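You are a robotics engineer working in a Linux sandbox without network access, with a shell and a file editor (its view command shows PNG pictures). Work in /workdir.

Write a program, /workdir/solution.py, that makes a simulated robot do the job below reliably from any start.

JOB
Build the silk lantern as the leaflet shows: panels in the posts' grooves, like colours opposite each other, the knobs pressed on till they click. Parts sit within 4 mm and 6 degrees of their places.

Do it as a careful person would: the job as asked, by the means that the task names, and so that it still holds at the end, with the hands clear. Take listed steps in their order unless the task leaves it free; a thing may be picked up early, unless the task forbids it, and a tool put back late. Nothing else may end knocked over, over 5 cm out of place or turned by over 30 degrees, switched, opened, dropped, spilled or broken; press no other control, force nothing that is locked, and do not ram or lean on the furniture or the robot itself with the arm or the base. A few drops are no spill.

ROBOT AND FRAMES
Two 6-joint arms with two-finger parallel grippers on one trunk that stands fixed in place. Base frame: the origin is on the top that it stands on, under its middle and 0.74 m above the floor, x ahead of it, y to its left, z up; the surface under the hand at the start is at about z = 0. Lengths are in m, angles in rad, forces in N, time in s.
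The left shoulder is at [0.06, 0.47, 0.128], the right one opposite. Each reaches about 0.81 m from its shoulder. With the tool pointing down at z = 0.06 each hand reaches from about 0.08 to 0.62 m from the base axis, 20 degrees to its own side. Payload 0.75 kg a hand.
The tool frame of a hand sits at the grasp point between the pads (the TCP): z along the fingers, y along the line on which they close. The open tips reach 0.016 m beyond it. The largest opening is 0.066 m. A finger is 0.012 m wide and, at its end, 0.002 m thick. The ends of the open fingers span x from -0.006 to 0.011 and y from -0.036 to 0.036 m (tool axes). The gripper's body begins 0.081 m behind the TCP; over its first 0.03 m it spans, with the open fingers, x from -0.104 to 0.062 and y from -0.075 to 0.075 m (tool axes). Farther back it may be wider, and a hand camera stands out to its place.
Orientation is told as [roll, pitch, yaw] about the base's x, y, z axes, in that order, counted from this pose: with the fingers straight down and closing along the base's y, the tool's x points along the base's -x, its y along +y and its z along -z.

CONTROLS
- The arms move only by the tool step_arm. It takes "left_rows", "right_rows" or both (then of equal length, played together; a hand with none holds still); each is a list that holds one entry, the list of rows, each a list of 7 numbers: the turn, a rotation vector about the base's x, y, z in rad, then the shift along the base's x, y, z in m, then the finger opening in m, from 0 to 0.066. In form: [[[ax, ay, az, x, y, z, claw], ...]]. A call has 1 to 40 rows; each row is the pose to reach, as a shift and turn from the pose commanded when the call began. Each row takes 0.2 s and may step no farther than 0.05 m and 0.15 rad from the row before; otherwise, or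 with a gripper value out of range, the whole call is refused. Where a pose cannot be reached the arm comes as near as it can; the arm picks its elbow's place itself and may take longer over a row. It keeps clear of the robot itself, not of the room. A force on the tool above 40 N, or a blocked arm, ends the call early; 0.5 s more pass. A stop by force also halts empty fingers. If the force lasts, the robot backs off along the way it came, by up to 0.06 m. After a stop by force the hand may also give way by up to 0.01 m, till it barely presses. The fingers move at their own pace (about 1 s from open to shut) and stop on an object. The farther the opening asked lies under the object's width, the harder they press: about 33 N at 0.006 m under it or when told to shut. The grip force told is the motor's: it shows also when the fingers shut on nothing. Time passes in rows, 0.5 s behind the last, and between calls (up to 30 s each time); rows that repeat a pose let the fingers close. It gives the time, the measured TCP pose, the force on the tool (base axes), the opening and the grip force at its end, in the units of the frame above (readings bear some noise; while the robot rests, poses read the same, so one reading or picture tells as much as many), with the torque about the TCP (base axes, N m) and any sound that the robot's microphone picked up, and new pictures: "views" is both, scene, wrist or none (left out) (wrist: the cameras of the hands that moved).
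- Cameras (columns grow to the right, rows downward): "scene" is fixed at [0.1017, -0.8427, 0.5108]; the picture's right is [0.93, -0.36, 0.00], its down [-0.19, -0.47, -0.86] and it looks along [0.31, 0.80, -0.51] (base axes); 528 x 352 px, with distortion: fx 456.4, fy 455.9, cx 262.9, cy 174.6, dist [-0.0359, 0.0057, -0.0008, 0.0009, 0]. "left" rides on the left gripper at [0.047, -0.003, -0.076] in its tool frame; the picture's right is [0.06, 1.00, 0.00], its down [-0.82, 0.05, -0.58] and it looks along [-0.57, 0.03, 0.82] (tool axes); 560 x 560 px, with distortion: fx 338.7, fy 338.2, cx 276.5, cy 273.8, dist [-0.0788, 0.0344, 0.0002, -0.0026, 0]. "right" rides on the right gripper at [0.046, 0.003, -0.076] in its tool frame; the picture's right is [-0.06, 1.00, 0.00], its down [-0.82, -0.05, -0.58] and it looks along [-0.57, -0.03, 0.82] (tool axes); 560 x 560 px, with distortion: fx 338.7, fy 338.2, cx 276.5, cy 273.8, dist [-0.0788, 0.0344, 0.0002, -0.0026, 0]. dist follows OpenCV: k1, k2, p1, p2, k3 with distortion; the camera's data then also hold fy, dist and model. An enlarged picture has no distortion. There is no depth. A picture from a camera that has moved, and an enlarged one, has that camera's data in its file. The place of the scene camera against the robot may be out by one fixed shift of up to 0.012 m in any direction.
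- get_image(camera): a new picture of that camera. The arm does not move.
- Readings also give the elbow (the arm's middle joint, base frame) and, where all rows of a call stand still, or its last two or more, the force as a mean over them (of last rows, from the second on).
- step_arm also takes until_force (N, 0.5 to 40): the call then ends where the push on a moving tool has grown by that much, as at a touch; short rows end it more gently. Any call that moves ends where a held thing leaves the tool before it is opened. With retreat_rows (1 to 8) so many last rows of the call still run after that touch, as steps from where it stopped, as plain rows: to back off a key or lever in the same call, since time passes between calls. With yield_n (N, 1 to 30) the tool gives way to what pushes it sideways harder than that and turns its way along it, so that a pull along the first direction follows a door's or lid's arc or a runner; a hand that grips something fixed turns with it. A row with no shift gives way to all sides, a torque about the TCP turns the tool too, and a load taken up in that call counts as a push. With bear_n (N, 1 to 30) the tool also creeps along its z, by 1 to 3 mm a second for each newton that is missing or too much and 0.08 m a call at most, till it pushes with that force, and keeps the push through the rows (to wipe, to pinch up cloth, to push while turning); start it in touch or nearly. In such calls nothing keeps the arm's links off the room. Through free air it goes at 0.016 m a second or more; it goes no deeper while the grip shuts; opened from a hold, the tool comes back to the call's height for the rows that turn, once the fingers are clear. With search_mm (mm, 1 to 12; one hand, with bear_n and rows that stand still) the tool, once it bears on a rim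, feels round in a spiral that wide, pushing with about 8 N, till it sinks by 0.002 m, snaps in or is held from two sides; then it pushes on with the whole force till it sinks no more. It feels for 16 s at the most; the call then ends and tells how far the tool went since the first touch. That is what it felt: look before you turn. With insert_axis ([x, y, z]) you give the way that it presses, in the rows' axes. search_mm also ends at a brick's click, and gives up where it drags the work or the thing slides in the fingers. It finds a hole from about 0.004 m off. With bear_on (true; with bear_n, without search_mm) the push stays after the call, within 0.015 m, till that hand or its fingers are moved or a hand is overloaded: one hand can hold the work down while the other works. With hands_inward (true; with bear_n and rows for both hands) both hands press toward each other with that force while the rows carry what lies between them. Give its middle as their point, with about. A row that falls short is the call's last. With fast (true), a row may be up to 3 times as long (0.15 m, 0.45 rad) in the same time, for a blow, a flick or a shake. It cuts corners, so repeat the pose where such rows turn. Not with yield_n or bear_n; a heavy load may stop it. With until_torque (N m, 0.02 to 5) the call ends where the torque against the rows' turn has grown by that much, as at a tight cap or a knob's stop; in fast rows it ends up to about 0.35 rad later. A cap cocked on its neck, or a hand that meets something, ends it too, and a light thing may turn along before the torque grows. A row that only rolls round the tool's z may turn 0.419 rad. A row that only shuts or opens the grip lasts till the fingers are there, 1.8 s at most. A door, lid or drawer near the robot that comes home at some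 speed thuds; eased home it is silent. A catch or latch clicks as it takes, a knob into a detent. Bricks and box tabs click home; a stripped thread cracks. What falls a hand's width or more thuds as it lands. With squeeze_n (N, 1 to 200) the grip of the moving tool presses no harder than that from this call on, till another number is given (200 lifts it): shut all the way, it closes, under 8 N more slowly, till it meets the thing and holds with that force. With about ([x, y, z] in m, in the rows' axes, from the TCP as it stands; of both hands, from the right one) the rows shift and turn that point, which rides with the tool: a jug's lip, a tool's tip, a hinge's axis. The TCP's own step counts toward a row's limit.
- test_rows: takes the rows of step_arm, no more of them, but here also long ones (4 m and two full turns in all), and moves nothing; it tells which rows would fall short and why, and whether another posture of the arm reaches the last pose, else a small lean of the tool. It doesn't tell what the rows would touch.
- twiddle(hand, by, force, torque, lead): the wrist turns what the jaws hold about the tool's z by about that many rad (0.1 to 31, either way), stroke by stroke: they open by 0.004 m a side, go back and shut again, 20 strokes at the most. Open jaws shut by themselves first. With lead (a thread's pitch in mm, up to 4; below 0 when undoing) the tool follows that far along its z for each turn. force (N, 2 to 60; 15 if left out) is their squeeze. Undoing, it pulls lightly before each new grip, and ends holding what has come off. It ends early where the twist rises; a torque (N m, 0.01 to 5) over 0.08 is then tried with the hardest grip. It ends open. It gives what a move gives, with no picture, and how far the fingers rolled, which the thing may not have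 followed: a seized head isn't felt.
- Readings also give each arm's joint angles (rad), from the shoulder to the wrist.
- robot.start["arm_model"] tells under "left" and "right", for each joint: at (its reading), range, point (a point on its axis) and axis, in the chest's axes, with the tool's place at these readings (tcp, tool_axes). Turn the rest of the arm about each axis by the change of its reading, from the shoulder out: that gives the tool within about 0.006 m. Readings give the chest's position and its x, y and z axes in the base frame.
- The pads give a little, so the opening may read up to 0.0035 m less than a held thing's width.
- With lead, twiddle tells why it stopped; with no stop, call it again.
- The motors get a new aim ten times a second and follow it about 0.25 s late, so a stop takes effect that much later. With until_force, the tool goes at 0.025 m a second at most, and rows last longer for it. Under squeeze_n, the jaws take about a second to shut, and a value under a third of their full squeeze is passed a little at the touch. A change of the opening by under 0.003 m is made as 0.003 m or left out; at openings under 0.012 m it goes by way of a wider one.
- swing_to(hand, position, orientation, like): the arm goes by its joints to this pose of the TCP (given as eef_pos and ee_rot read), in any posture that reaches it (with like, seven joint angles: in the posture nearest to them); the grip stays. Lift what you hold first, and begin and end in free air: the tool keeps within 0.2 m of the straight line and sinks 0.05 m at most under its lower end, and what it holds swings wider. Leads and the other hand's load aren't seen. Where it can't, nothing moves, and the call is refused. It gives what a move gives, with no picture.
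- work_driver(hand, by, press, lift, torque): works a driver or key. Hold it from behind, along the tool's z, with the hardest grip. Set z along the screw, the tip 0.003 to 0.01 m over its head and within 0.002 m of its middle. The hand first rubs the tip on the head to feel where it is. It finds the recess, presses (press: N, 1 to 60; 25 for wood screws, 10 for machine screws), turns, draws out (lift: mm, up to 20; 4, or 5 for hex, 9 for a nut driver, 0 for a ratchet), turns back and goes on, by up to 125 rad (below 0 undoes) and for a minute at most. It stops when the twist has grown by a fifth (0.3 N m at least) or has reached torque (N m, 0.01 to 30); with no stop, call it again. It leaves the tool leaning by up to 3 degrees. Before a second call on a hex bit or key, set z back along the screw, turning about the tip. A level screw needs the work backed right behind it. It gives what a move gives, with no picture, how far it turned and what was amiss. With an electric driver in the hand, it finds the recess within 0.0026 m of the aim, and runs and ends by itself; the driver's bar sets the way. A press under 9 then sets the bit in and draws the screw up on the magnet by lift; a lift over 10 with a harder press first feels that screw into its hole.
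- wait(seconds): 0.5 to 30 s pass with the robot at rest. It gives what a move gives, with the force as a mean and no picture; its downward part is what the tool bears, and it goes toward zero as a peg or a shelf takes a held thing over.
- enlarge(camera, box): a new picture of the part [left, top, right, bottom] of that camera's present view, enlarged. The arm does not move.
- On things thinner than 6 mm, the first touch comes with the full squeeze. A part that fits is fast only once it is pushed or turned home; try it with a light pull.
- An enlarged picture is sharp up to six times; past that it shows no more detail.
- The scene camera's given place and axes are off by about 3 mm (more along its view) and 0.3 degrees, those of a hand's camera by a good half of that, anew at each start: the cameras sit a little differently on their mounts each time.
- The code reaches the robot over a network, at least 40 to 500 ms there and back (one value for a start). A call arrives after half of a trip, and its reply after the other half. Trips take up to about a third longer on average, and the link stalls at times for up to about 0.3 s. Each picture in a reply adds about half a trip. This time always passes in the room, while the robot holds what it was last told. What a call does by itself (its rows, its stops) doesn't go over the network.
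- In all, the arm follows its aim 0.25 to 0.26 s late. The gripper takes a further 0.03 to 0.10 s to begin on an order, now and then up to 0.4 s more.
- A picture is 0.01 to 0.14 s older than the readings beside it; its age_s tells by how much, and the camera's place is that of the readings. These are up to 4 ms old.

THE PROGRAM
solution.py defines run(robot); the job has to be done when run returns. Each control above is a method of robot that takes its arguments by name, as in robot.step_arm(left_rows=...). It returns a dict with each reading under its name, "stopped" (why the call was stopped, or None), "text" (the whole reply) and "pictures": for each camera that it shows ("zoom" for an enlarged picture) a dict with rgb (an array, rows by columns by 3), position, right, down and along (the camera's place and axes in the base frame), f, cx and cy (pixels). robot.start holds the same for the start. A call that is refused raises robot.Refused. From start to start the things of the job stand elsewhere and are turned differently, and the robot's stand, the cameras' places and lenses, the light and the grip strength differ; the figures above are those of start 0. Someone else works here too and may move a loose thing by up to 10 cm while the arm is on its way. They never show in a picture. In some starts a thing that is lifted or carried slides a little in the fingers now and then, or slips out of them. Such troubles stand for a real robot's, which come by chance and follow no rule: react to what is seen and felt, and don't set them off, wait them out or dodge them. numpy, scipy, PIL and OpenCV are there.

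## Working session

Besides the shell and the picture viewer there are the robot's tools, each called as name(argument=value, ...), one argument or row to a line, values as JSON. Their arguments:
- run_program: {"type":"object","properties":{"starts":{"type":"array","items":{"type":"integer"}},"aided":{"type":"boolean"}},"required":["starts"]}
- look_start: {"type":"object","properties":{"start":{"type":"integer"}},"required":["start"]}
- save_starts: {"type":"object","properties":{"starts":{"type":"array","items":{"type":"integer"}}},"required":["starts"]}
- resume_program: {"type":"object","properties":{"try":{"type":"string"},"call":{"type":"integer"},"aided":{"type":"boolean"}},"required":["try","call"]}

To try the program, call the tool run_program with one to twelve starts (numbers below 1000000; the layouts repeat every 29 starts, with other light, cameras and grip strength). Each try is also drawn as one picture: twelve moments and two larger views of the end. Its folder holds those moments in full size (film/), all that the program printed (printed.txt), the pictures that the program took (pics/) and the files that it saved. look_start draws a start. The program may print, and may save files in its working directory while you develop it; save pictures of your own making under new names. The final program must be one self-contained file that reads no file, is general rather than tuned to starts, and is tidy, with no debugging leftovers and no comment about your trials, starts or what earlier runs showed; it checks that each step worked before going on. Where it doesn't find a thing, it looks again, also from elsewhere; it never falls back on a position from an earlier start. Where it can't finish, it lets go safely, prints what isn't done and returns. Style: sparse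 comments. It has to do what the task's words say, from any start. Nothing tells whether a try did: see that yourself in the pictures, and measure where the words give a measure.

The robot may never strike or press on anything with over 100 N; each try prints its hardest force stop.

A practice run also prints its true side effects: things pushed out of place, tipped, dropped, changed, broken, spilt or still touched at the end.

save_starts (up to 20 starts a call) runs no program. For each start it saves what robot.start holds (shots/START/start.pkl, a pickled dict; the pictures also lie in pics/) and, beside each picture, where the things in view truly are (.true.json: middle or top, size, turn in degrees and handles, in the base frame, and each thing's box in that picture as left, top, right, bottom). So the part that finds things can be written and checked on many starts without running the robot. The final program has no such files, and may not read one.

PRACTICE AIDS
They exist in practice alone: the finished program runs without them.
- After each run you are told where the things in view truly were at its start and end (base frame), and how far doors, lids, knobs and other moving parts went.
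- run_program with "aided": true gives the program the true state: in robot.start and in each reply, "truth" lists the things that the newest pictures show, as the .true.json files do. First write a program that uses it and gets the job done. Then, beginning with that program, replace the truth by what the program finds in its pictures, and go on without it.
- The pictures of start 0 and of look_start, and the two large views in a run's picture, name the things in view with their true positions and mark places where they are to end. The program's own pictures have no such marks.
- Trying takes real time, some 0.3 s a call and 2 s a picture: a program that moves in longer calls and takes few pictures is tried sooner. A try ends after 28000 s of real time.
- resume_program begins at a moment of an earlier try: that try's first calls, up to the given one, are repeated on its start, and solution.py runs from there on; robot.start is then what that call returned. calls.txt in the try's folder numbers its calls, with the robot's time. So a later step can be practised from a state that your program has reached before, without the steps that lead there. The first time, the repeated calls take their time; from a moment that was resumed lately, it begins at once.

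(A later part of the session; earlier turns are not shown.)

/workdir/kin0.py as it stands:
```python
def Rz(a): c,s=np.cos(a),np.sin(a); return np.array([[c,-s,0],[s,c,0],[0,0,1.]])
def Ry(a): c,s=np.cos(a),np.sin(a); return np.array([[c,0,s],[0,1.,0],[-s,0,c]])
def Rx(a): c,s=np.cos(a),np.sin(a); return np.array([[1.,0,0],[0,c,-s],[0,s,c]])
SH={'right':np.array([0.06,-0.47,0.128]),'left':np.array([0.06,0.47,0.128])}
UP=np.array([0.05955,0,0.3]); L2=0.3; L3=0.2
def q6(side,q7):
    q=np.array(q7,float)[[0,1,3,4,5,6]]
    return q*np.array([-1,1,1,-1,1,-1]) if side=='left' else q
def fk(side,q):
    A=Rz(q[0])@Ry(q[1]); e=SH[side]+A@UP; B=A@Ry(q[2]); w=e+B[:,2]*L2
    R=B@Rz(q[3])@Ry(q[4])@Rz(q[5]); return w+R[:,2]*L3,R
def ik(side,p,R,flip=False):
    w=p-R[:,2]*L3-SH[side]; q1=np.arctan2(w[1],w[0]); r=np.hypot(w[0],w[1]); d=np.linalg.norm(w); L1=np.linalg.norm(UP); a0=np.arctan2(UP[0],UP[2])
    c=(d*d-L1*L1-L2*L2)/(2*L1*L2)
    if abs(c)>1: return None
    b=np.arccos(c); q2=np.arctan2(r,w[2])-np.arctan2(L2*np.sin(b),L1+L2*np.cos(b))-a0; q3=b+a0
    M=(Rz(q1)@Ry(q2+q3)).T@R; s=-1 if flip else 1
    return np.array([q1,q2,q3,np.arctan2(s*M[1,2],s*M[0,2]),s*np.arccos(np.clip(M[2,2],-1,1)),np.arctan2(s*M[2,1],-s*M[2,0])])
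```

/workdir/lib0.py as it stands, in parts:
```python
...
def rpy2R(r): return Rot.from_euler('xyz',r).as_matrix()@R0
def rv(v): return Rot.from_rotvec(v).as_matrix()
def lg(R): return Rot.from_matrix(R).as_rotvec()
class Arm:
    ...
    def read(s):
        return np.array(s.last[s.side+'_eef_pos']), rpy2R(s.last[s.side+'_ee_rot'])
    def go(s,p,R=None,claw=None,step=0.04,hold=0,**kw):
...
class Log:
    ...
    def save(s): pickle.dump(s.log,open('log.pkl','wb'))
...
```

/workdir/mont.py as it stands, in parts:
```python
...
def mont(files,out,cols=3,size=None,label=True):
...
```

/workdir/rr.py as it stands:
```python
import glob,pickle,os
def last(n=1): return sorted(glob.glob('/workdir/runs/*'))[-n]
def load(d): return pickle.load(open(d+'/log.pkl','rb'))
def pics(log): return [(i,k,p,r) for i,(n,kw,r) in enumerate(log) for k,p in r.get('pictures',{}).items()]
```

run_program(
  starts=[0],
)

```text
start 0: the program ran to its end; ended at 72 s after 42 calls; force stops 0; side effects: none; picture: runs/004_start0/film.png
truly, at the start (base frame, m): lantern base middle [0.374, -0.209, 0.015], turned 87.0 degrees; battery candle middle [0.228, -0.137, 0.033], turned 66.0 degrees; grooved post middle [0.427, -0.346, 0.088], turned -93.0 degrees; grooved post middle [0.424, -0.406, 0.088], turned -3.0 degrees; grooved post middle [0.483, -0.41, 0.088], turned -93.0 degrees; grooved post middle [0.487, -0.35, 0.088], turned 177.0 degrees; pink silk panel middle [0.394, 0.071, 0.065], turned 12.0 degrees; teal silk panel middle [0.403, 0.031, 0.065], turned 12.0 degrees; pink silk panel middle [0.423, -0.063, 0.065], turned 12.0 degrees; teal silk panel middle [0.412, -0.014, 0.065], turned 12.0 degrees; lantern frame middle [0.194, 0.014, 0.006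], turned -13.0 degrees; brass knob middle [0.219, -0.351, 0.013], turned -90.0 degrees; brass knob middle [0.543, -0.378, 0.013], turned 51.0 degrees; brass knob middle [0.501, -0.212, 0.013], turned 52.0 degrees; brass knob middle [0.085, -0.22, 0.013], turned 33.0 degrees; poppy stem middle [0.5, 0.357, 0.075], turned -90.0 degrees
truly, at the end (base frame, m): lantern base middle [0.374, -0.209, 0.015], turned 87.0 degrees; battery candle middle [0.228, -0.137, 0.033], turned 66.0 degrees; grooved post middle [0.427, -0.346, 0.088], turned -93.0 degrees; grooved post middle [0.424, -0.406, 0.088], turned -3.0 degrees; grooved post middle [0.483, -0.41, 0.088], turned -93.0 degrees; grooved post middle [0.487, -0.35, 0.088], turned 177.0 degrees; pink silk panel middle [0.394, 0.071, 0.065], turned 12.0 degrees; teal silk panel middle [0.403, 0.031, 0.065], turned 12.0 degrees; pink silk panel middle [0.423, -0.063, 0.065], turned 12.0 degrees; teal silk panel middle [0.412, -0.014, 0.065], turned 12.0 degrees; lantern frame middle [0.194, 0.014, 0.006], turned -13.0 degrees; brass knob middle [0.219, -0.351, 0.013], turned -90.0 degrees; brass knob middle [0.543, -0.378, 0.013], turned 51.0 degrees; brass knob middle [0.501, -0.212, 0.013], turned 52.0 degrees; brass knob middle [0.085, -0.22, 0.013], turned 33.0 degrees; poppy stem middle [0.5, 0.357, 0.075], turned -90.0 degrees
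rot deg [-0.95  2.26 -0.4 ] F [2.4, 3.8, 0.4] open 0.0659 None
[ 0.377 -0.22   0.246] [ 0.72  0.15  1.33 -0.1   1.66 -1.69]
 t 43.9 cmd [ 0.3772 -0.2201  0.2459] err mm [ -0.   -1.8 -28.5] rot deg [-0.82  2.15 -0.07] F [-0.6, 0.3, -1.8] open 0.0659 None
[ 0.369 -0.241  0.244] [ 0.64  0.09  1.41  0.    1.64 -0.96]
 t 46.3 cmd [ 0.3689 -0.2405  0.2439] err mm [  0.5  -1.  -28.3] rot deg [-0.23  1.88  0.34] F [2.7, 1.8, 1.1] open 0.0659 None
[ 0.348 -0.227  0.244] [ 0.7   0.06  1.45  0.    1.64 -0.1 ]
 t 48.7 cmd [ 0.3478 -0.2273  0.2439] err mm [  0.4  -1.4 -27.9] rot deg [ 0.19  0.93 -0.06] F [2.7, 2.0, 2.0] open 0.0659 None
[ 0.278 -0.267  0.215] [ 0.8  -0.45  2.11 -0.09  1.1   0.23]
 t 50.8 cmd [ 0.278  -0.2674  0.2148] err mm [ -1.6  -3.  -23.4] rot deg [0.29 0.61 0.07] F [1.9, 2.1, 1.3] open 0.0659 None
[ 0.36  -0.313  0.219] [ 0.23 -0.12  1.8   0.45  1.44 -0.47]
 t 52.7 cmd [ 0.3598 -0.3129  0.2191] err mm [ -4.3  -3.2 -23.4] rot deg [ 0.4   0.62 -0.15] F [-2.0, -0.6, -1.3] open 0.0659 None
[ 0.267 -0.175  0.215] [ 1.2   0.02  1.66 -0.44  1.54  0.67]
 t 55.1 cmd [ 0.2666 -0.1749  0.2145] err mm [ -3.   -5.9 -25. ] rot deg [ 0.28 -0.01  0.45] F [-0.8, -3.4, -2.0] open 0.0659 None
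[ 0.332 -0.193  0.292] [0.79 0.13 1.19 0.   1.82 0.99]
 t 57.7 cmd [ 0.3321 -0.1929  0.2922] err mm [ -2.8  -4.6 -24.7] rot deg [-0.64 -0.57  0.28] F [-1.5, -2.5, -2.2] open 0.0659 None
[ 0.404 -0.229  0.294] [0.48 0.3  0.97 0.31 1.94 1.38]
 t 59.9 cmd [ 0.4039 -0.229   0.2935] err mm [ -2.2  -3.3 -24.4] rot deg [-1.12 -0.16 -0.03] F [-2.2, -0.9, -0.8] open 0.0659 None
[ 0.379 -0.296  0.281] [ 0.24 -0.11  1.6   0.48  1.51  1.85]
 t 62.3 cmd [ 0.379  -0.296   0.2813] err mm [  0.2  -3.  -26.7] rot deg [-1.69  0.87  0.03] F [2.8, 0.7, 1.2] open 0.0659 None
[ 0.406 -0.229  0.343] [0.47 0.44 0.56 0.36 2.2  1.47]
 t 64.7 cmd [ 0.4063 -0.2294  0.3435] err mm [  0.4  -2.3 -24.1] rot deg [-0.88 -0.08 -0.52] F [-3.6, -2.5, -3.5] open 0.0659 None
[ 0.348 -0.216  0.345] [0.72 0.28 0.79 0.01 2.17 0.12]
 t 68.0 cmd [ 0.3476 -0.2162  0.3446] err mm [  2.2  -0.4 -28.8] rot deg [ 0.13  0.92 -0.24] F [3.2, 3.4, 2.4] open 0.0659 None
[ 0.37  -0.206  0.197] [0.7  0.23 1.37 0.01 1.63 0.1 ]
 t 70.0 cmd [ 0.3699 -0.2063  0.1966] err mm [ -4.8  -1.6 -20. ] rot deg [ 1.01 -0.07 -0.08] F [-0.2, -0.1, 1.1] open 0.0659 None
[ 0.377 -0.203  0.147] [0.69 0.28 1.47 0.01 1.49 0.09]
 t 71.6 cmd [ 0.3774 -0.2031  0.1472] err mm [ -4.1  -1.5 -20.1] rot deg [ 1.01 -0.07 -0.08] F [0.9, 0.1, 1.5] open 0.0659 None
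```

```bash
cd /workdir; head -24 runs/004_start0/printed.txt | cut -c1-200; python3 -c "
from rr import *; from mont import mont
L=load(last()); P=pics(L); print([(i,k,p['rgb'].shape[:2]) for i,k,p,r in P][:26])
for n,kw,r in L[1:]:
    t=[l for l in r['text'].split('\n') if not l.startswith(('left_','right_','chest','clock','right joints'))]
    if t and n=='step_arm': print(n,t)
Z=[p['rgb'] for i,k,p,r in P if k=='zoom']
mont(Z[:5]+[Z[7]],'v/a.png',3); mont(Z[5:7]+Z[8:]+[p['rgb'] for i,k,p,r in P if k=='right'][7:9],'v/b.png',3)
"
```

```text
[ 0.435 -0.404  0.207] [0.14 0.35 1.22 0.06 1.97 0.16]
 t 3.6 cmd [ 0.4351 -0.4045  0.2071] err mm [-3.8  0.3  0.8] rot deg [ 0.37  0.4  -0.27] F [-2.8, -0.6, -0.9] open 0.0659 None
[ 0.438 -0.344  0.207] [0.27 0.41 1.13 0.11 1.99 0.29]
 t 5.4 cmd [ 0.4381 -0.3445  0.2071] err mm [-2.7 -1.2 -0.3] rot deg [ 0.    0.17 -0.11] F [-3.3, -1.5, -0.9] open 0.0659 None
[ 0.319 -0.377  0.16 ] [ 0.74 -0.67  2.63 -0.99  0.68  1.38]
 t 11.3 cmd [ 0.3188 -0.377   0.1602] err mm [-0.5 -0.1  4.2] rot deg [ 0.39 -0.12  0.09] F [-0.4, -0.4, 0.9] open 0.0659 None
[ 0.384 -0.205  0.162] [0.58 0.44 1.22 0.22 1.81 0.6 ]
 t 17.3 cmd [ 0.3844 -0.2054  0.1621] err mm [-1.3  0.1 -6.6] rot deg [-0.36  0.75 -0.47] F [3.1, 1.7, 0.3] open 0.0659 None
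[ 0.317 -0.154  0.073] [0.89 0.27 1.75 0.   1.13 0.39]
 t 19.4 cmd [ 0.3174 -0.154   0.0732] err mm [-3.1 -3.4 -6.1] rot deg [-0.78  0.95 -0.17] F [2.2, 2.5, -0.3] open 0.0659 None
[ 0.36  -0.215  0.081] [ 0.71  0.16  1.88 -0.03  1.01  0.23]
 t 21.3 cmd [ 0.3602 -0.2152  0.0811] err mm [-3.8 -3.  -5.5] rot deg [-0.18  0.81 -0.15] F [2.8, 1.2, -0.5] open 0.0659 None
[0.188 0.003 0.124] [1.31 0.66 0.95 0.   1.74 0.01]
 t 26.6 cmd [0.1879 0.0034 0.1239] err mm [ -1.8   1.9 -16.7] rot deg [-1.34  0.96 -0.29] F [2.7, 6.6, 0.5] open 0.0659 None
[ 0.388 -0.177  0.138] [ 0.49  0.03  2.06  0.97  0.68 -1.48]
 t 32.3 cmd [ 0.3876 -0.177   0.1375] err mm [ -2.9  -2.7 -18.6] rot deg [0.79 0.48 0.7 ] F [0.8, -0.6, 1.0] open 0.0659 None
[ 0.428 -0.203  0.239] [0.54 0.7  0.52 0.26 2.26 0.67]
 t 36.1 cmd [ 0.4284 -0.203   0.2392] err mm [ -3.1  -1.5 -24.7] rot deg [ 0.   -0.23  0.11] F [-4.0, -3.7, -1.9] open 0.0659 None
[ 0.408 -0.166  0.239] None
[ 0.366 -0.155  0.239] [ 0.91  0.54  0.8  -0.29  2.1  -0.8 ]
 t 39.7 cmd [ 0.3664 -0.1548  0.2392] err mm [ -0.4  -0.3 -32.6] rot deg [-0.4   1.83 -0.33] F [1.1, 2.1, 0.2] open 0.0659 None
[ 0.33  -0.177  0.239] [ 1.02  0.16  1.38 -0.39  1.67 -1.41]
 t 42.1 cmd [ 0.3298 -0.1767  0.2392] err mm [ -0.3   0.8 -30. ] rot deg [-0.95  2.26 -0.4 ] F [2.4, 3.8, 0.4] open 0.0659 None
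[ 0.377 -0.22   0.246] [ 0.72  0.15  1.33 -0.1   1.66 -1.69]
[(0, 'scene', (352, 528)), (0, 'right', (560, 560)), (0, 'left', (560, 560)), (1, 'zoom', (354, 528)), (2, 'zoom', (354, 528)), (3, 'zoom', (354, 528)), (4, 'zoom', (354, 528)), (5, 'zoom', (354, 528)), (6, 'right', (560, 560)), (7, 'zoom', (560, 560)), (8, 'right', (560, 560)), (9, 'zoom', (560, 560)), (12, 'right', (560, 560)), (13, 'zoom', (560, 560)), (16, 'right', (560, 560)), (17, 'right', (560, 560)), (18, 'zoom', (560, 560)), (19, 'right', (560, 560)), (20, 'zoom', (560, 560)), (23, 'right', (560, 560)), (26, 'right', (560, 560)), (27, 'right', (560, 560)), (28, 'right', (560, 560)), (29, 'right', (560, 560)), (30, 'right', (560, 560)), (31, 'right', (560, 560))]
step_arm ['right hand out of reach, approached as far as the arm can: row 4 (row 4: joint 5 at its end (1 is at the shoulder); short by 0.023 m and 0.0 rad)']
```

View /workdir/v/a.png

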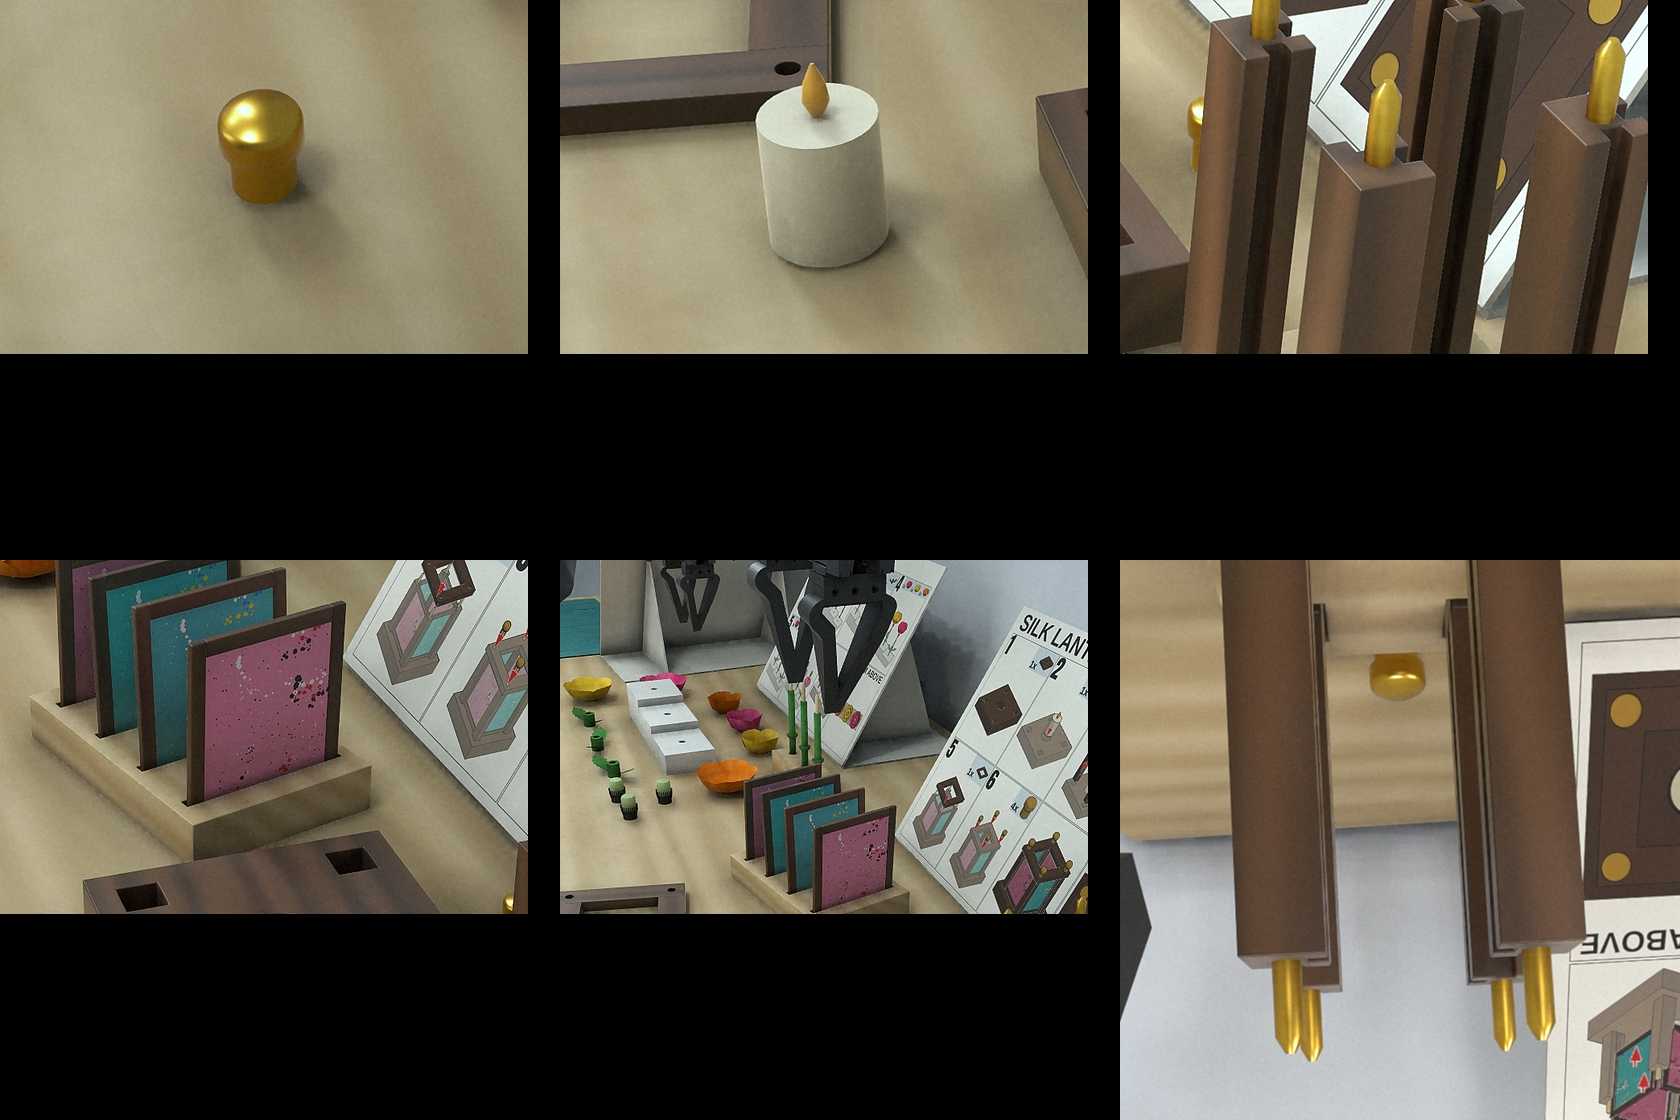

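View /workdir/v/b.png

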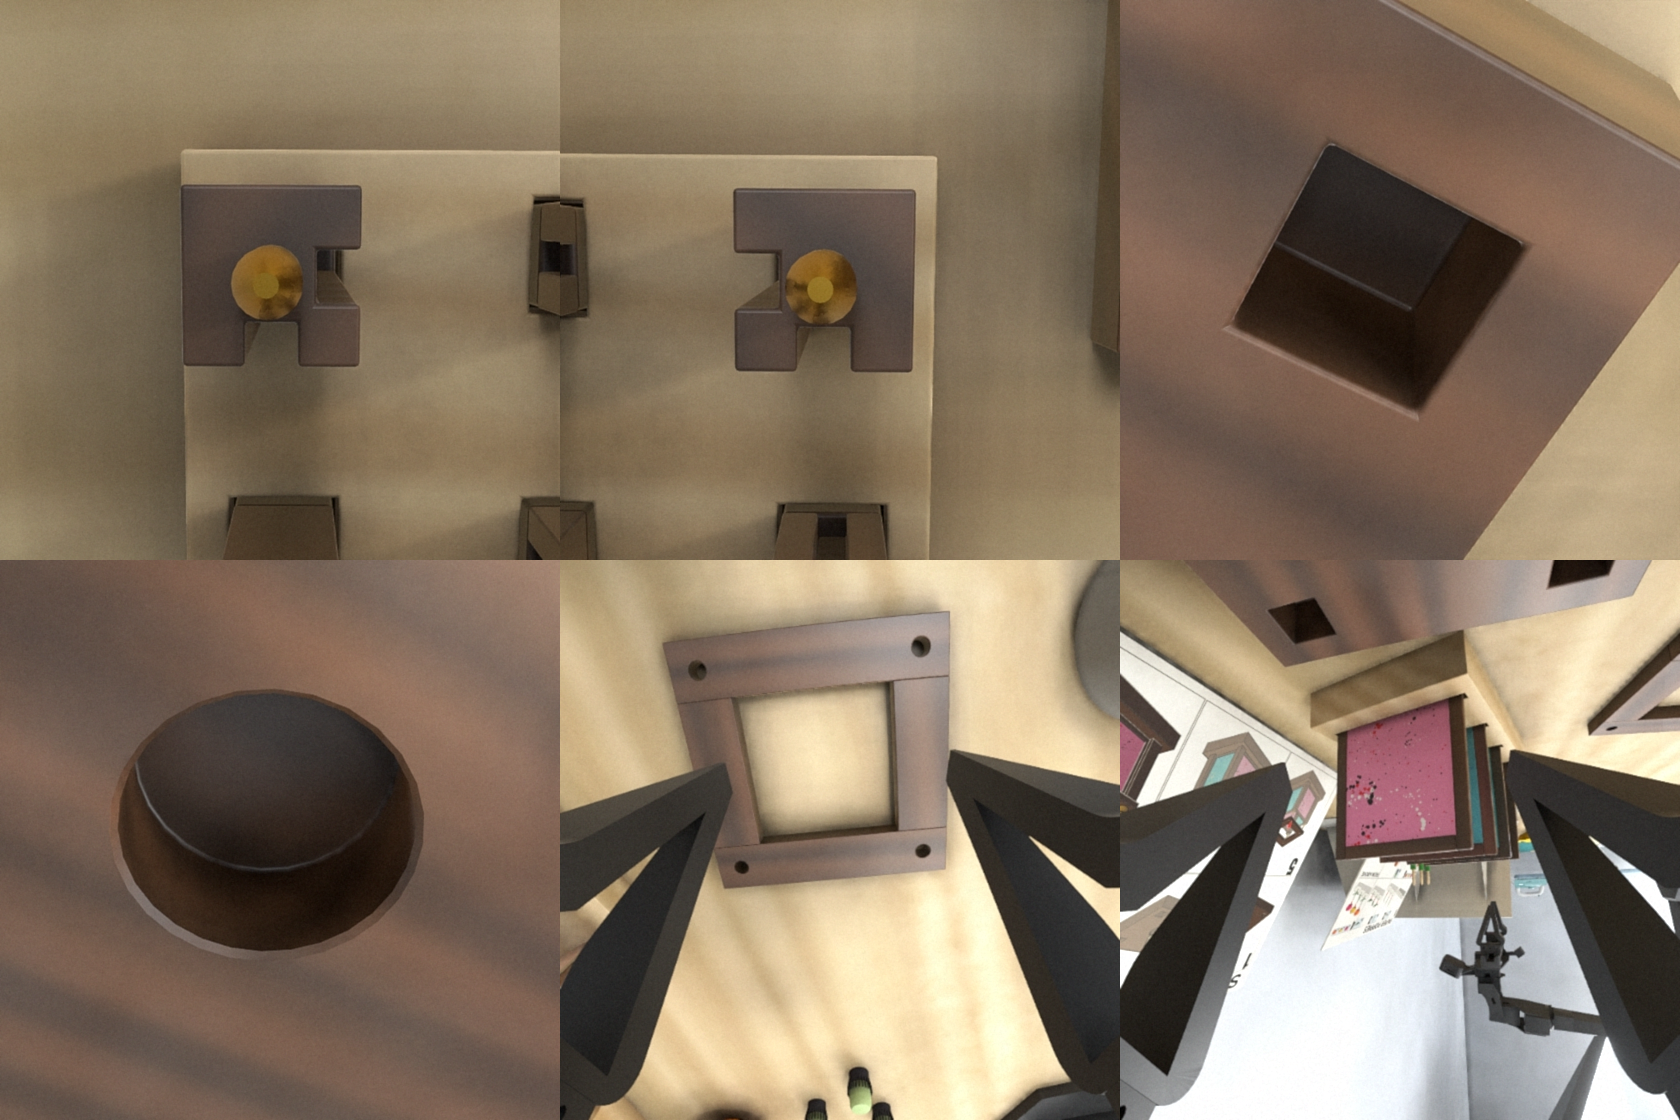

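```bash
cd /workdir; cat > e3.py <<'E'
def run(robot):
    robot=Log(robot); a=Arm(robot,'right'); out=[]
    def rec(tag):
        qc=ik('right',a.p,a.R); q=q6('right',a.last['right_joint angles']); p,R=a.read()
        out.append('%s t%.1f cmd %s err %s dq(mrad) %s F %s'%(tag,a.last['clock'],(a.p*1e3).round(1),((p-a.p)*1e3).round(1),((q-qc)*1e3).round(0),a.last['right_ft_force']))
    P=np.array([0.33,-0.25,0.22]); R=rpy2R([0,0,0.5])
    a.go(P,R); rec('go')
    for k in range(3): a.go(P,hold=2); rec('hold')
    for k in range(3):
        a.go(P+[0,0,0.05]); rec('up'); a.go(P); rec('down')
    for ax in range(3):
        for s in [1,2,3,4,5,6,5,4,3,2,1,0,-1,-2,-3,-2,-1,0]:
            d=np.zeros(3); d[ax]=s*0.0015; a.go(P+d); rec('ax%d %d'%(ax,s))
    open('out.txt','w').write('\n'.join(out)); robot.save()
E
cat lib0.py kin0.py e3.py > solution.py
```

```text
(no output)
```

run_program(
  starts=[0],
)

```text
start 0: the program ran to its end; ended at 60 s after 64 calls; force stops 0; side effects: none; picture: runs/005_start0/film.png
truly, at the start (base frame, m): lantern base middle [0.374, -0.209, 0.015], turned 87.0 degrees; battery candle middle [0.228, -0.137, 0.033], turned 66.0 degrees; grooved post middle [0.427, -0.346, 0.088], turned -93.0 degrees; grooved post middle [0.424, -0.406, 0.088], turned -3.0 degrees; grooved post middle [0.483, -0.41, 0.088], turned -93.0 degrees; grooved post middle [0.487, -0.35, 0.088], turned 177.0 degrees; pink silk panel middle [0.394, 0.071, 0.065], turned 12.0 degrees; teal silk panel middle [0.403, 0.031, 0.065], turned 12.0 degrees; pink silk panel middle [0.423, -0.063, 0.065], turned 12.0 degrees; teal silk panel middle [0.412, -0.014, 0.065], turned 12.0 degrees; lantern frame middle [0.194, 0.014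, 0.006], turned -13.0 degrees; brass knob middle [0.219, -0.351, 0.013], turned -90.0 degrees; brass knob middle [0.543, -0.378, 0.013], turned 51.0 degrees; brass knob middle [0.501, -0.212, 0.013], turned 52.0 degrees; brass knob middle [0.085, -0.22, 0.013], turned 33.0 degrees; poppy stem middle [0.5, 0.357, 0.075], turned -90.0 degrees
truly, at the end (base frame, m): lantern base middle [0.374, -0.209, 0.015], turned 87.0 degrees; battery candle middle [0.228, -0.137, 0.033], turned 66.0 degrees; grooved post middle [0.427, -0.346, 0.088], turned -93.0 degrees; grooved post middle [0.424, -0.406, 0.088], turned -3.0 degrees; grooved post middle [0.483, -0.41, 0.088], turned -93.0 degrees; grooved post middle [0.487, -0.35, 0.088], turned 177.0 degrees; pink silk panel middle [0.394, 0.071, 0.065], turned 12.0 degrees; teal silk panel middle [0.403, 0.031, 0.065], turned 12.0 degrees; pink silk panel middle [0.423, -0.063, 0.065], turned 12.0 degrees; teal silk panel middle [0.412, -0.014, 0.065], turned 12.0 degrees; lantern frame middle [0.194, 0.014, 0.006], turned -13.0 degrees; brass knob middle [0.219, -0.351, 0.013], turned -90.0 degrees; brass knob middle [0.543, -0.378, 0.013], turned 51.0 degrees; brass knob middle [0.501, -0.212, 0.013], turned 52.0 degrees; brass knob middle [0.085, -0.22, 0.013], turned 33.0 degrees; stepped block middle [0.365, 0.55, 0.027], turned -90.0 degrees
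```

```bash
cd /workdir; cat $(ls -d runs/* | tail -1)/out.txt | sed 's/  */ /g'
```

```text
go t1.5 cmd [ 330. -250. 220.] err [-2.1 -0.6 5.2] dq(mrad) [ -2. -10. -4. 5. 11. 6.] F [-0.1, 0.9, 0.6]
hold t2.8 cmd [ 330. -250. 220.] err [-2.1 -0.5 4.3] dq(mrad) [ -2. -10. -2. 5. 8. 6.] F [-0.1, 0.1, 1.2]
hold t4.1 cmd [ 330. -250. 220.] err [-2.2 -0.6 4. ] dq(mrad) [-2. -8. -2. 5. 8. 6.] F [0.6, -1.2, 0.9]
hold t5.3 cmd [ 330. -250. 220.] err [-2.2 -0.6 3.7] dq(mrad) [-2. -8. 0. 5. 8. 6.] F [0.1, -0.2, 1.5]
up t6.5 cmd [ 330. -250. 270.] err [-2.2 -0.9 -0.1] dq(mrad) [-2. -5. 7. 5. 3. 4.] F [-1.3, -1.3, -1.3]
down t7.7 cmd [ 330. -250. 220.] err [-0.7 0.4 0.1] dq(mrad) [-2. 4. -4. 5. 9. -1.] F [1.8, 1.0, 0.6]
up t8.9 cmd [ 330. -250. 270.] err [-2.8 -1.6 -4.6] dq(mrad) [-2. -5. 21. 5. -4. -1.] F [-1.3, -1.2, -2.4]
down t10.0 cmd [ 330. -250. 220.] err [-0.9 0.1 -0.8] dq(mrad) [-2. 4. 0. 5. 6. -1.] F [1.8, 2.0, 0.8]
up t11.1 cmd [ 330. -250. 270.] err [-2.2 -1. -1.8] dq(mrad) [-2. -5. 13. 5. -3. -1.] F [-1.4, -2.3, -1.7]
down t12.2 cmd [ 330. -250. 220.] err [-0.7 0.3 0.5] dq(mrad) [-2. 4. -6. 5. 9. -1.] F [1.2, 1.8, 1.4]
ax0 1 t13.1 cmd [ 331.5 -250. 220. ] err [-1.8 -0.3 -0.2] dq(mrad) [0. 0. 2. 5. 7. 1.] F [0.6, -0.2, 0.4]
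ax0 2 t13.9 cmd [ 333. -250. 220.] err [-3. -0.6 -0.2] dq(mrad) [ 1. -4. 7. 5. 6. 4.] F [-0.4, -0.4, 0.0]
ax0 3 t14.8 cmd [ 334.5 -250. 220. ] err [-3.4 -1.2 -0.3] dq(mrad) [-1. -8. 11. 5. 4. 2.] F [-1.7, -0.8, -0.7]
ax0 4 t15.7 cmd [ 336. -250. 220.] err [-4.1 -1.7 -0.9] dq(mrad) [ 1. -10. 14. 5. 1. 2.] F [-1.9, -1.5, 0.0]
ax0 5 t16.6 cmd [ 337.5 -250. 220. ] err [-4. -1.9 -1.7] dq(mrad) [-0. -8. 17. 5. 2. 3.] F [-1.7, -2.6, -0.9]
ax0 6 t17.5 cmd [ 339. -250. 220.] err [-3.9 -1.9 -1.6] dq(mrad) [-1. -9. 16. 5. 2. 1.] F [-2.8, -2.1, -0.8]
ax0 5 t18.4 cmd [ 337.5 -250. 220. ] err [-2.3 -1.8 -1.5] dq(mrad) [-3. -3. 10. 5. 2. -1.] F [-0.9, -0.1, -0.7]
ax0 4 t19.3 cmd [ 336. -250. 220.] err [-0.7 -1.8 -1.4] dq(mrad) [-6. 0. 5. 5. 3. -4.] F [-0.6, -0.5, 0.5]
ax0 3 t20.2 cmd [ 334.5 -250. 220. ] err [ 0.2 -1. -1.5] dq(mrad) [-6. 4. 0. 5. 4. -3.] F [1.1, 0.2, 0.9]
ax0 2 t21.1 cmd [ 333. -250. 220.] err [ 1.3 -0.5 -1.6] dq(mrad) [-6. 6. -4. 5. 4. -3.] F [1.1, 1.0, 0.5]
ax0 1 t22.0 cmd [ 331.5 -250. 220. ] err [ 1.4 -0.4 -2.6] dq(mrad) [-7. 10. -3. 5. 3. -5.] F [1.6, 2.5, 0.8]
ax0 0 t22.8 cmd [ 330. -250. 220.] err [ 1.3 -0.5 -4.1] dq(mrad) [-7. 14. -2. 5. 4. -6.] F [2.4, 1.5, 1.8]
ax0 -1 t23.7 cmd [ 328.5 -250. 220. ] err [ 1.5 -0.3 -3.5] dq(mrad) [-5. 13. -3. 5. 4. -4.] F [2.8, 2.4, 1.2]
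ax0 -2 t24.6 cmd [ 327. -250. 220.] err [ 1.1 -0.2 -3.6] dq(mrad) [-7. 14. -2. 5. 5. -4.] F [3.2, 1.6, 1.0]
ax0 -3 t25.5 cmd [ 325.5 -250. 220. ] err [ 1. -0.1 -3.5] dq(mrad) [-6. 13. -1. 5. 5. -4.] F [2.5, 2.5, 1.8]
ax0 -2 t26.4 cmd [ 327. -250. 220.] err [-0.6 -0.1 -3.5] dq(mrad) [-3. 8. 3. 5. 5. -1.] F [0.6, 1.7, -0.1]
ax0 -1 t27.3 cmd [ 328.5 -250. 220. ] err [-2.1 -0.2 -3.4] dq(mrad) [-0. 4. 8. 5. 4. 2.] F [0.2, -0.4, 0.3]
ax0 0 t28.2 cmd [ 330. -250. 220.] err [-2.8 -1.2 -3.5] dq(mrad) [-2. -0. 12. 5. 4. 1.] F [0.2, 0.3, -0.6]
ax1 1 t29.1 cmd [ 330. -248.5 220. ] err [-2.7 -2.6 -3.3] dq(mrad) [-5. -3. 16. 5. 3. -2.] F [-0.9, -0.3, 0.0]
ax1 2 t29.9 cmd [ 330. -247. 220.] err [-2.9 -2.2 -1.7] dq(mrad) [-2. -6. 12. 5. 2. -2.] F [-2.3, -2.3, -1.4]
ax1 3 t30.8 cmd [ 330. -245.5 220. ] err [-2.6 -3.3 -1.5] dq(mrad) [-6. -8. 14. 5. 2. -6.] F [-1.2, -2.2, -1.7]
ax1 4 t31.7 cmd [ 330. -244. 220.] err [-2.7 -2.8 -1.3] dq(mrad) [-4. -7. 15. 5. 1. -3.] F [-0.9, -2.0, -1.0]
ax1 5 t32.6 cmd [ 330. -242.5 220. ] err [-2.3 -2.8 -1.2] dq(mrad) [-5. -7. 12. 5. 1. -3.] F [-1.9, -1.7, -2.0]
ax1 6 t33.5 cmd [ 330. -241. 220.] err [-2.5 -3.1 -1.8] dq(mrad) [-5. -8. 16. 5. 0. -4.] F [-1.9, -0.6, -0.8]
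ax1 5 t34.4 cmd [ 330. -242.5 220. ] err [-1.9 -1.2 -1.4] dq(mrad) [-2. -2. 9. 5. 1. 1.] F [-0.8, -1.8, -1.3]
ax1 4 t35.2 cmd [ 330. -244. 220.] err [-1.9 0.3 -1.4] dq(mrad) [1. 1. 6. 5. 1. 4.] F [-0.1, 0.4, 0.6]
ax1 3 t36.2 cmd [ 330. -245.5 220. ] err [-1.2 1. -1.6] dq(mrad) [1. 4. 2. 5. 2. 3.] F [0.5, 0.1, 0.8]
ax1 2 t37.0 cmd [ 330. -247. 220.] err [-0.7 1.8 -1.5] dq(mrad) [ 3. 7. -2. 5. 2. 4.] F [2.2, 2.5, 1.4]
ax1 1 t37.9 cmd [ 330. -248.5 220. ] err [-0.3 1.4 -2.5] dq(mrad) [ 1. 10. -2. 5. 3. 3.] F [2.3, 3.1, 1.4]
ax1 0 t38.8 cmd [ 330. -250. 220.] err [ 0.4 1.6 -3.1] dq(mrad) [ 0. 13. -4. 5. 4. 1.] F [3.0, 2.5, 0.4]
ax1 -1 t39.7 cmd [ 330. -251.5 220. ] err [ 0. 2.5 -3.1] dq(mrad) [ 2. 14. -4. 5. 4. 3.] F [3.1, 1.1, 1.4]
ax1 -2 t40.6 cmd [ 330. -253. 220.] err [ 0.2 1. -3.4] dq(mrad) [ 0. 13. -2. 5. 5. 1.] F [1.5, 2.1, 1.5]
ax1 -3 t41.5 cmd [ 330. -254.5 220. ] err [-0.6 1.1 -3.6] dq(mrad) [ 0. 11. -1. 5. 5. 2.] F [2.7, 2.3, -0.1]
ax1 -2 t42.4 cmd [ 330. -253. 220.] err [-0.4 -0.8 -3.6] dq(mrad) [-3. 8. 3. 5. 5. -1.] F [2.1, 1.8, 0.5]
ax1 -1 t43.3 cmd [ 330. -251.5 220. ] err [-0.8 -1.8 -3.5] dq(mrad) [-5. 5. 6. 5. 4. -4.] F [0.4, 0.5, -0.5]
ax1 0 t44.1 cmd [ 330. -250. 220.] err [-1. -3. -3.4] dq(mrad) [-9. 2. 10. 5. 4. -6.] F [-0.8, -1.1, -2.2]
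ax2 1 t45.1 cmd [ 330. -250. 221.5] err [-1.1 -2.4 -4.2] dq(mrad) [-7. 2. 13. 5. -1. -4.] F [-1.2, -0.7, -2.0]
ax2 2 t46.0 cmd [ 330. -250. 223.] err [-1.6 -2.5 -5. ] dq(mrad) [-7. 2. 17. 5. -1. -4.] F [-0.2, -0.6, -1.3]
ax2 3 t46.8 cmd [ 330. -250. 224.5] err [-1.7 -2.4 -5.1] dq(mrad) [-5. 2. 16. 5. -2. -4.] F [-0.4, -0.8, -2.4]
ax2 4 t47.7 cmd [ 330. -250. 226.] err [-1.6 -2.4 -5.5] dq(mrad) [-5. 2. 17. 5. -4. -4.] F [-0.4, -1.3, -0.5]
ax2 5 t48.6 cmd [ 330. -250. 227.5] err [-1.5 -2.5 -5.3] dq(mrad) [-5. 0. 17. 5. -2. -4.] F [-1.7, -1.1, -1.3]
ax2 6 t49.6 cmd [ 330. -250. 229.] err [-1.6 -1.9 -4.3] dq(mrad) [-5. 0. 13. 5. -1. -2.] F [0.1, 0.0, -1.5]
ax2 5 t50.5 cmd [ 330. -250. 227.5] err [-1.6 -1.8 -2.6] dq(mrad) [-5. 0. 8. 5. 5. -2.] F [0.8, 0.4, 0.0]
ax2 4 t51.3 cmd [ 330. -250. 226.] err [-1.2 -1.5 -1.1] dq(mrad) [-5. 0. 3. 5. 7. -2.] F [0.0, 0.4, 0.3]
ax2 3 t52.2 cmd [ 330. -250. 224.5] err [-0.2 -0.8 0.1] dq(mrad) [-5. 0. 1. 5. 5. -2.] F [1.0, 1.5, 1.5]
ax2 2 t53.1 cmd [ 330. -250. 223.] err [-0.1 -0.4 0.8] dq(mrad) [-5. 0. -3. 5. 5. -2.] F [1.8, 0.6, 2.0]
ax2 1 t54.0 cmd [ 330. -250. 221.5] err [-0.2 -0.4 1. ] dq(mrad) [-5. 0. -4. 5. 8. -2.] F [0.9, 0.6, 1.1]
ax2 0 t54.9 cmd [ 330. -250. 220.] err [-0.2 -0.2 1.9] dq(mrad) [-5. -0. -6. 5. 9. -2.] F [1.0, 0.8, 1.3]
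ax2 -1 t55.8 cmd [ 330. -250. 218.5] err [-0.2 -0.3 2.8] dq(mrad) [-5. -0. -9. 5. 12. -2.] F [1.3, -0.3, 1.4]
ax2 -2 t56.7 cmd [ 330. -250. 217.] err [-0.3 -0.8 1.3] dq(mrad) [-5. -0. -3. 5. 8. -2.] F [1.1, 0.7, 1.0]
ax2 -3 t57.5 cmd [ 330. -250. 215.5] err [-0.5 -0.8 1.7] dq(mrad) [-5. -1. -4. 5. 8. -2.] F [0.7, 1.0, 1.1]
ax2 -2 t58.4 cmd [ 330. -250. 217.] err [-0.5 -0.8 -0.2] dq(mrad) [-5. -0. 2. 5. 3. -2.] F [1.1, 0.3, 0.7]
ax2 -1 t59.4 cmd [ 330. -250. 218.5] err [-0.7 -0.9 -1.7] dq(mrad) [-5. -0. 7. 5. -2. -2.] F [0.7, 0.4, -0.3]
ax2 0 t60.3 cmd [ 330. -250. 220.] err [-1.5 -1.7 -3. ] dq(mrad) [-5. -0. 12. 5. 1. -2.] F [-0.4, 0.7, -1.7]
```

```bash
cd /workdir; cat > cal0.py <<'E'
exec(open('/workdir/lib0.py').read()+open('/workdir/kin0.py').read())
from rr import *; from mont import mont
from scipy.ndimage import map_coordinates, gaussian_filter
from scipy.optimize import least_squares
def camT(p):
    T=np.eye(4); U,_,V=np.linalg.svd(np.array([p['right'],p['down'],p['along']]).T); T[:3,:3]=U@V; T[:3,3]=p['position']; return T
def pr(p,T,P):
    X=(P-T[:3,3])@T[:3,:3]; x=X[...,0]/X[...,2]; y=X[...,1]/X[...,2]
    k=p.get('dist',np.zeros(5)); r2=x*x+y*y; g=1+k[0]*r2+k[1]*r2*r2
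    xd=x*g+2*k[2]*x*y+k[3]*(r2+2*x*x); yd=y*g+k[2]*(r2+2*y*y)+2*k[3]*x*y
    return np.stack([p['cx']+p['f']*xd,p['cy']+p.get('fy',p['f'])*yd],-1)
def pose(c,yaw):
    T=np.eye(4); T[:3,:3]=Rz(np.radians(yaw)); T[:3,3]=c; return T
def ap(T,P): return np.array(P)@T[:3,:3].T+T[:3,3]
def sq(h,z,c=(0,0),n=20):
    C=np.array([[h,h],[-h,h],[-h,-h],[h,-h]])+c; A=[];D=[]
    for i in range(4):
        a,b=C[i],C[(i+1)%4]
        for t in np.linspace(.12,.88,n): A.append([*(a+(b-a)*t),z]); D.append([*((b-a)/2/h),0])
    return np.array(A),np.array(D)
def pert(T,x):
    U=T.copy(); U[:3,:3]=rv(x[:3])@T[:3,:3]; U[:3,3]+=x[3:]; return U
def fit(p,T,A,D,rngs=(30,15,6,3,2),prior=1e-3):
    I=gaussian_filter(np.log(p['rgb'].astype(float)+10).mean(2),0.7); dark=p['rgb'].max(2)<62
    T0=T.copy(); x=np.zeros(6)
    for K in rngs:
        T=pert(T0,x); u=pr(p,T,A); t=pr(p,T,A+D*1e-4)-u; t/=np.linalg.norm(t,axis=1)[:,None]; n=np.stack([-t[:,1],t[:,0]],1)
        ks=np.arange(-K-1,K+1.01,.25); S=u[:,None]+ks[None,:,None]*n[:,None]
        Pf=sum(map_coordinates(I,[(S+o*t[:,None])[...,1],(S+o*t[:,None])[...,0]],order=1,mode='nearest') for o in (-2,-1,0,1,2))/5
        G=np.abs(Pf[:,4:]-Pf[:,:-4]); j=G.argmax(1); d=ks[2:-2][j]; g=G.max(1)
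        ok=(g>0.05)&(u>3).all(1)&(u<556).all(1)&(abs(d)<K)
        tgt=u+n*d[:,None]
        f=lambda x: np.r_[((pr(p,pert(T0,x),A[ok])-tgt[ok])*n[ok]).sum(1),x*prior]
        r=least_squares(f,x,loss='cauchy',f_scale=max(K/8,.3),x_scale=[1,1,1,.2,.2,.2]); x=r.x
    res=r.fun[:-6]
    return pert(T0,x),np.median(abs(res)),(abs(res)<0.7).sum()
def draw(p,T,A,sc=1):
    im=cv2.resize(p['rgb'],None,fx=sc,fy=sc,interpolation=cv2.INTER_CUBIC)
    for u in pr(p,T,A): cv2.circle(im,tuple(int(round(((v+.5)*sc-.5)*16)) for v in u),8,(0,255,0),-1,cv2.LINE_AA,4)
    return im
def rect(p,T,B,z,half,res,c=(0,0)):
    g=np.arange(-half,half+res/2,res); X,Y=np.meshgrid(g+c[0],-g+c[1]); u=pr(p,T,ap(B,np.stack([X,Y,0*X+z],-1))).astype(np.float32)
    return cv2.remap(p['rgb'],u[...,0],u[...,1],cv2.INTER_CUBIC)
E
cat > c1.py <<'E'
exec(open('cal0.py').read())
L=load('runs/004_start0'); P=[x for x in pics(L) if x[1]=='right']
B=pose([0.374,-0.209,0],87); A,D=sq(0.078,0.03,n=40)
for sx in (-1,1):
    for sy in (-1,1):
        a,d=sq(0.0108,0.03,(sx*.054,sy*.054),6); A=np.r_[A,a]; D=np.r_[D,d]
A=ap(B,A); D=D@B[:3,:3].T; ims=[]; out=[]
for i,k,p,r in [P[0],P[4]]+P[9:]:
    T0=camT(p); best=None
    for ax in np.radians([-4,-2,0,2,4]):
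      for ay in np.radians([-4,-2,0,2,4]):
        T,m,n=fit(p,pert(T0,np.r_[T0[:3,0]*ax+T0[:3,1]*ay,0,0,0]),A,D,(12,6,3,2),1.)
        if best is None or n>best[2]: best=(T,m,n)
    T,m,n=best; q=q6('right',r['right_joint angles']); Rt=rpy2R(r['right_ee_rot']); pt=np.array(r['right_eef_pos'])
    dR=T[:3,:3]@T0[:3,:3].T; tcp=T[:3,3]+dR@(pt-T0[:3,3])
    print(i,'%.2f'%m,n,'q',q.round(2),'rot world',np.degrees(lg(dR)).round(1),'tool',np.degrees(Rt.T@lg(dR)).round(1),'dtcp',((tcp-pt)*1e3).round(1))
    ims.append(draw(p,T,A)); out.append((q,T0,T,pt,Rt,n))
pickle.dump(out,open('v/cal0.pkl','wb'))
mont(ims,'v/a.png',6,280)
E
time python3 c1.py
```

```text
0 0.31 155 q [ 0.65 -0.08  1.31  0.    1.92  0.65] rot world [ 2.2 -0.7  1.4] tool [-2.2 -0.8 -1.4] dtcp [-3.  -5.9 -2.2]
16 0.27 144 q [0.58 0.45 1.23 0.23 1.81 0.6 ] rot world [ 1.  -0.3  0.9] tool [-0.5 -0.3 -1.2] dtcp [-0.8  2.   0.8]
27 0.31 153 q [0.54 0.62 0.75 0.23 2.11 0.62] rot world [0.9 0.1 1. ] tool [-0.5  0.1 -1.2] dtcp [0.6 2.3 0.6]
28 0.32 141 q [ 0.9   0.53  0.93 -0.26  2.01 -0.77] rot world [-0.6 -0.4  1.5] tool [ 1.   0.7 -1.2] dtcp [-4.7  6.8 -2.3]
29 0.26 175 q [ 1.01  0.18  1.44 -0.37  1.62 -1.39] rot world [ 0.2 -0.2  1.3] tool [ 0.8  0.1 -1.1] dtcp [-5.2  4.1  0.1]
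30 0.30 157 q [ 0.71  0.16  1.4  -0.09  1.6  -1.7 ] rot world [ 1.  -0.7  1.1] tool [ 1.3 -0.2 -1. ] dtcp [-3.1  1.3  2.4]
31 0.27 157 q [ 0.63  0.1   1.48  0.02  1.58 -0.98] rot world [ 0.9 -0.8  1.1] tool [ 0.8 -0.8 -1.1] dtcp [-2.3  1.3  2.7]
32 0.25 152 q [ 0.69  0.06  1.54  0.01  1.56 -0.11] rot world [ 0.8 -0.4  1.1] tool [-0.3 -0.8 -1.1] dtcp [-1.7  2.2  2.2]
33 0.17 148 q [ 0.79 -0.45  2.18 -0.07  1.02  0.21] rot world [1.3 1.5 1.3] tool [-2.3  0.5 -0.4] dtcp [13.9  2.3 -1.3]
34 0.24 172 q [ 0.22 -0.12  1.88  0.46  1.38 -0.51] rot world [ 0.9 -1.4  0.3] tool [ 0.  -1.4 -1. ] dtcp [-0.4 -1.8  2.3]
35 0.23 180 q [ 1.2   0.    1.76 -0.44  1.46  0.7 ] rot world [0.3 0.5 1.2] tool [-0.7 -0.2 -1.1] dtcp [-4.7  1.6  1.3]
36 0.25 172 q [ 0.8   0.09  1.32 -0.01  1.73  0.99] rot world [-0.  -0.1  1.2] tool [-0.  -0.1 -1.2] dtcp [-2.3  5.8  1.5]
37 0.25 161 q [0.48 0.27 1.1  0.28 1.85 1.35] rot world [ 1.1 -0.2  1.1] tool [-0.6  0.6 -1.3] dtcp [0.6 1.1 2.6]
38 0.27 185 q [ 0.25 -0.1   1.67  0.46  1.46  1.82] rot world [ 1.5 -1.   0.5] tool [-0.6  1.6 -1. ] dtcp [-0.3 -3.8  2.9]
39 0.25 153 q [0.47 0.36 0.79 0.31 2.07 1.42] rot world [1.3 0.6 1.1] tool [-0.1  1.4 -1.2] dtcp [5.5 0.  1.4]
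40 0.25 160 q [0.71 0.23 0.97 0.03 2.05 0.12] rot world [ 1.2 -0.5  1.4] tool [-0.6 -1.1 -1.4] dtcp [-2.5  0.2  1.2]
41 0.26 136 q [0.7  0.21 1.47 0.02 1.55 0.1 ] rot world [ 0.7 -0.4  1. ] tool [-0.3 -0.7 -1.1] dtcp [-1.6  2.5  2.2]
42 0.24 116 q [0.69 0.27 1.55 0.02 1.41 0.09] rot world [ 2.2 -0.5  0.9] tool [-1.4 -1.7 -1. ] dtcp [-1.6 -1.5  1.5]
real	0m36.041s
user	0m34.074s
sys	0m1.273s
```

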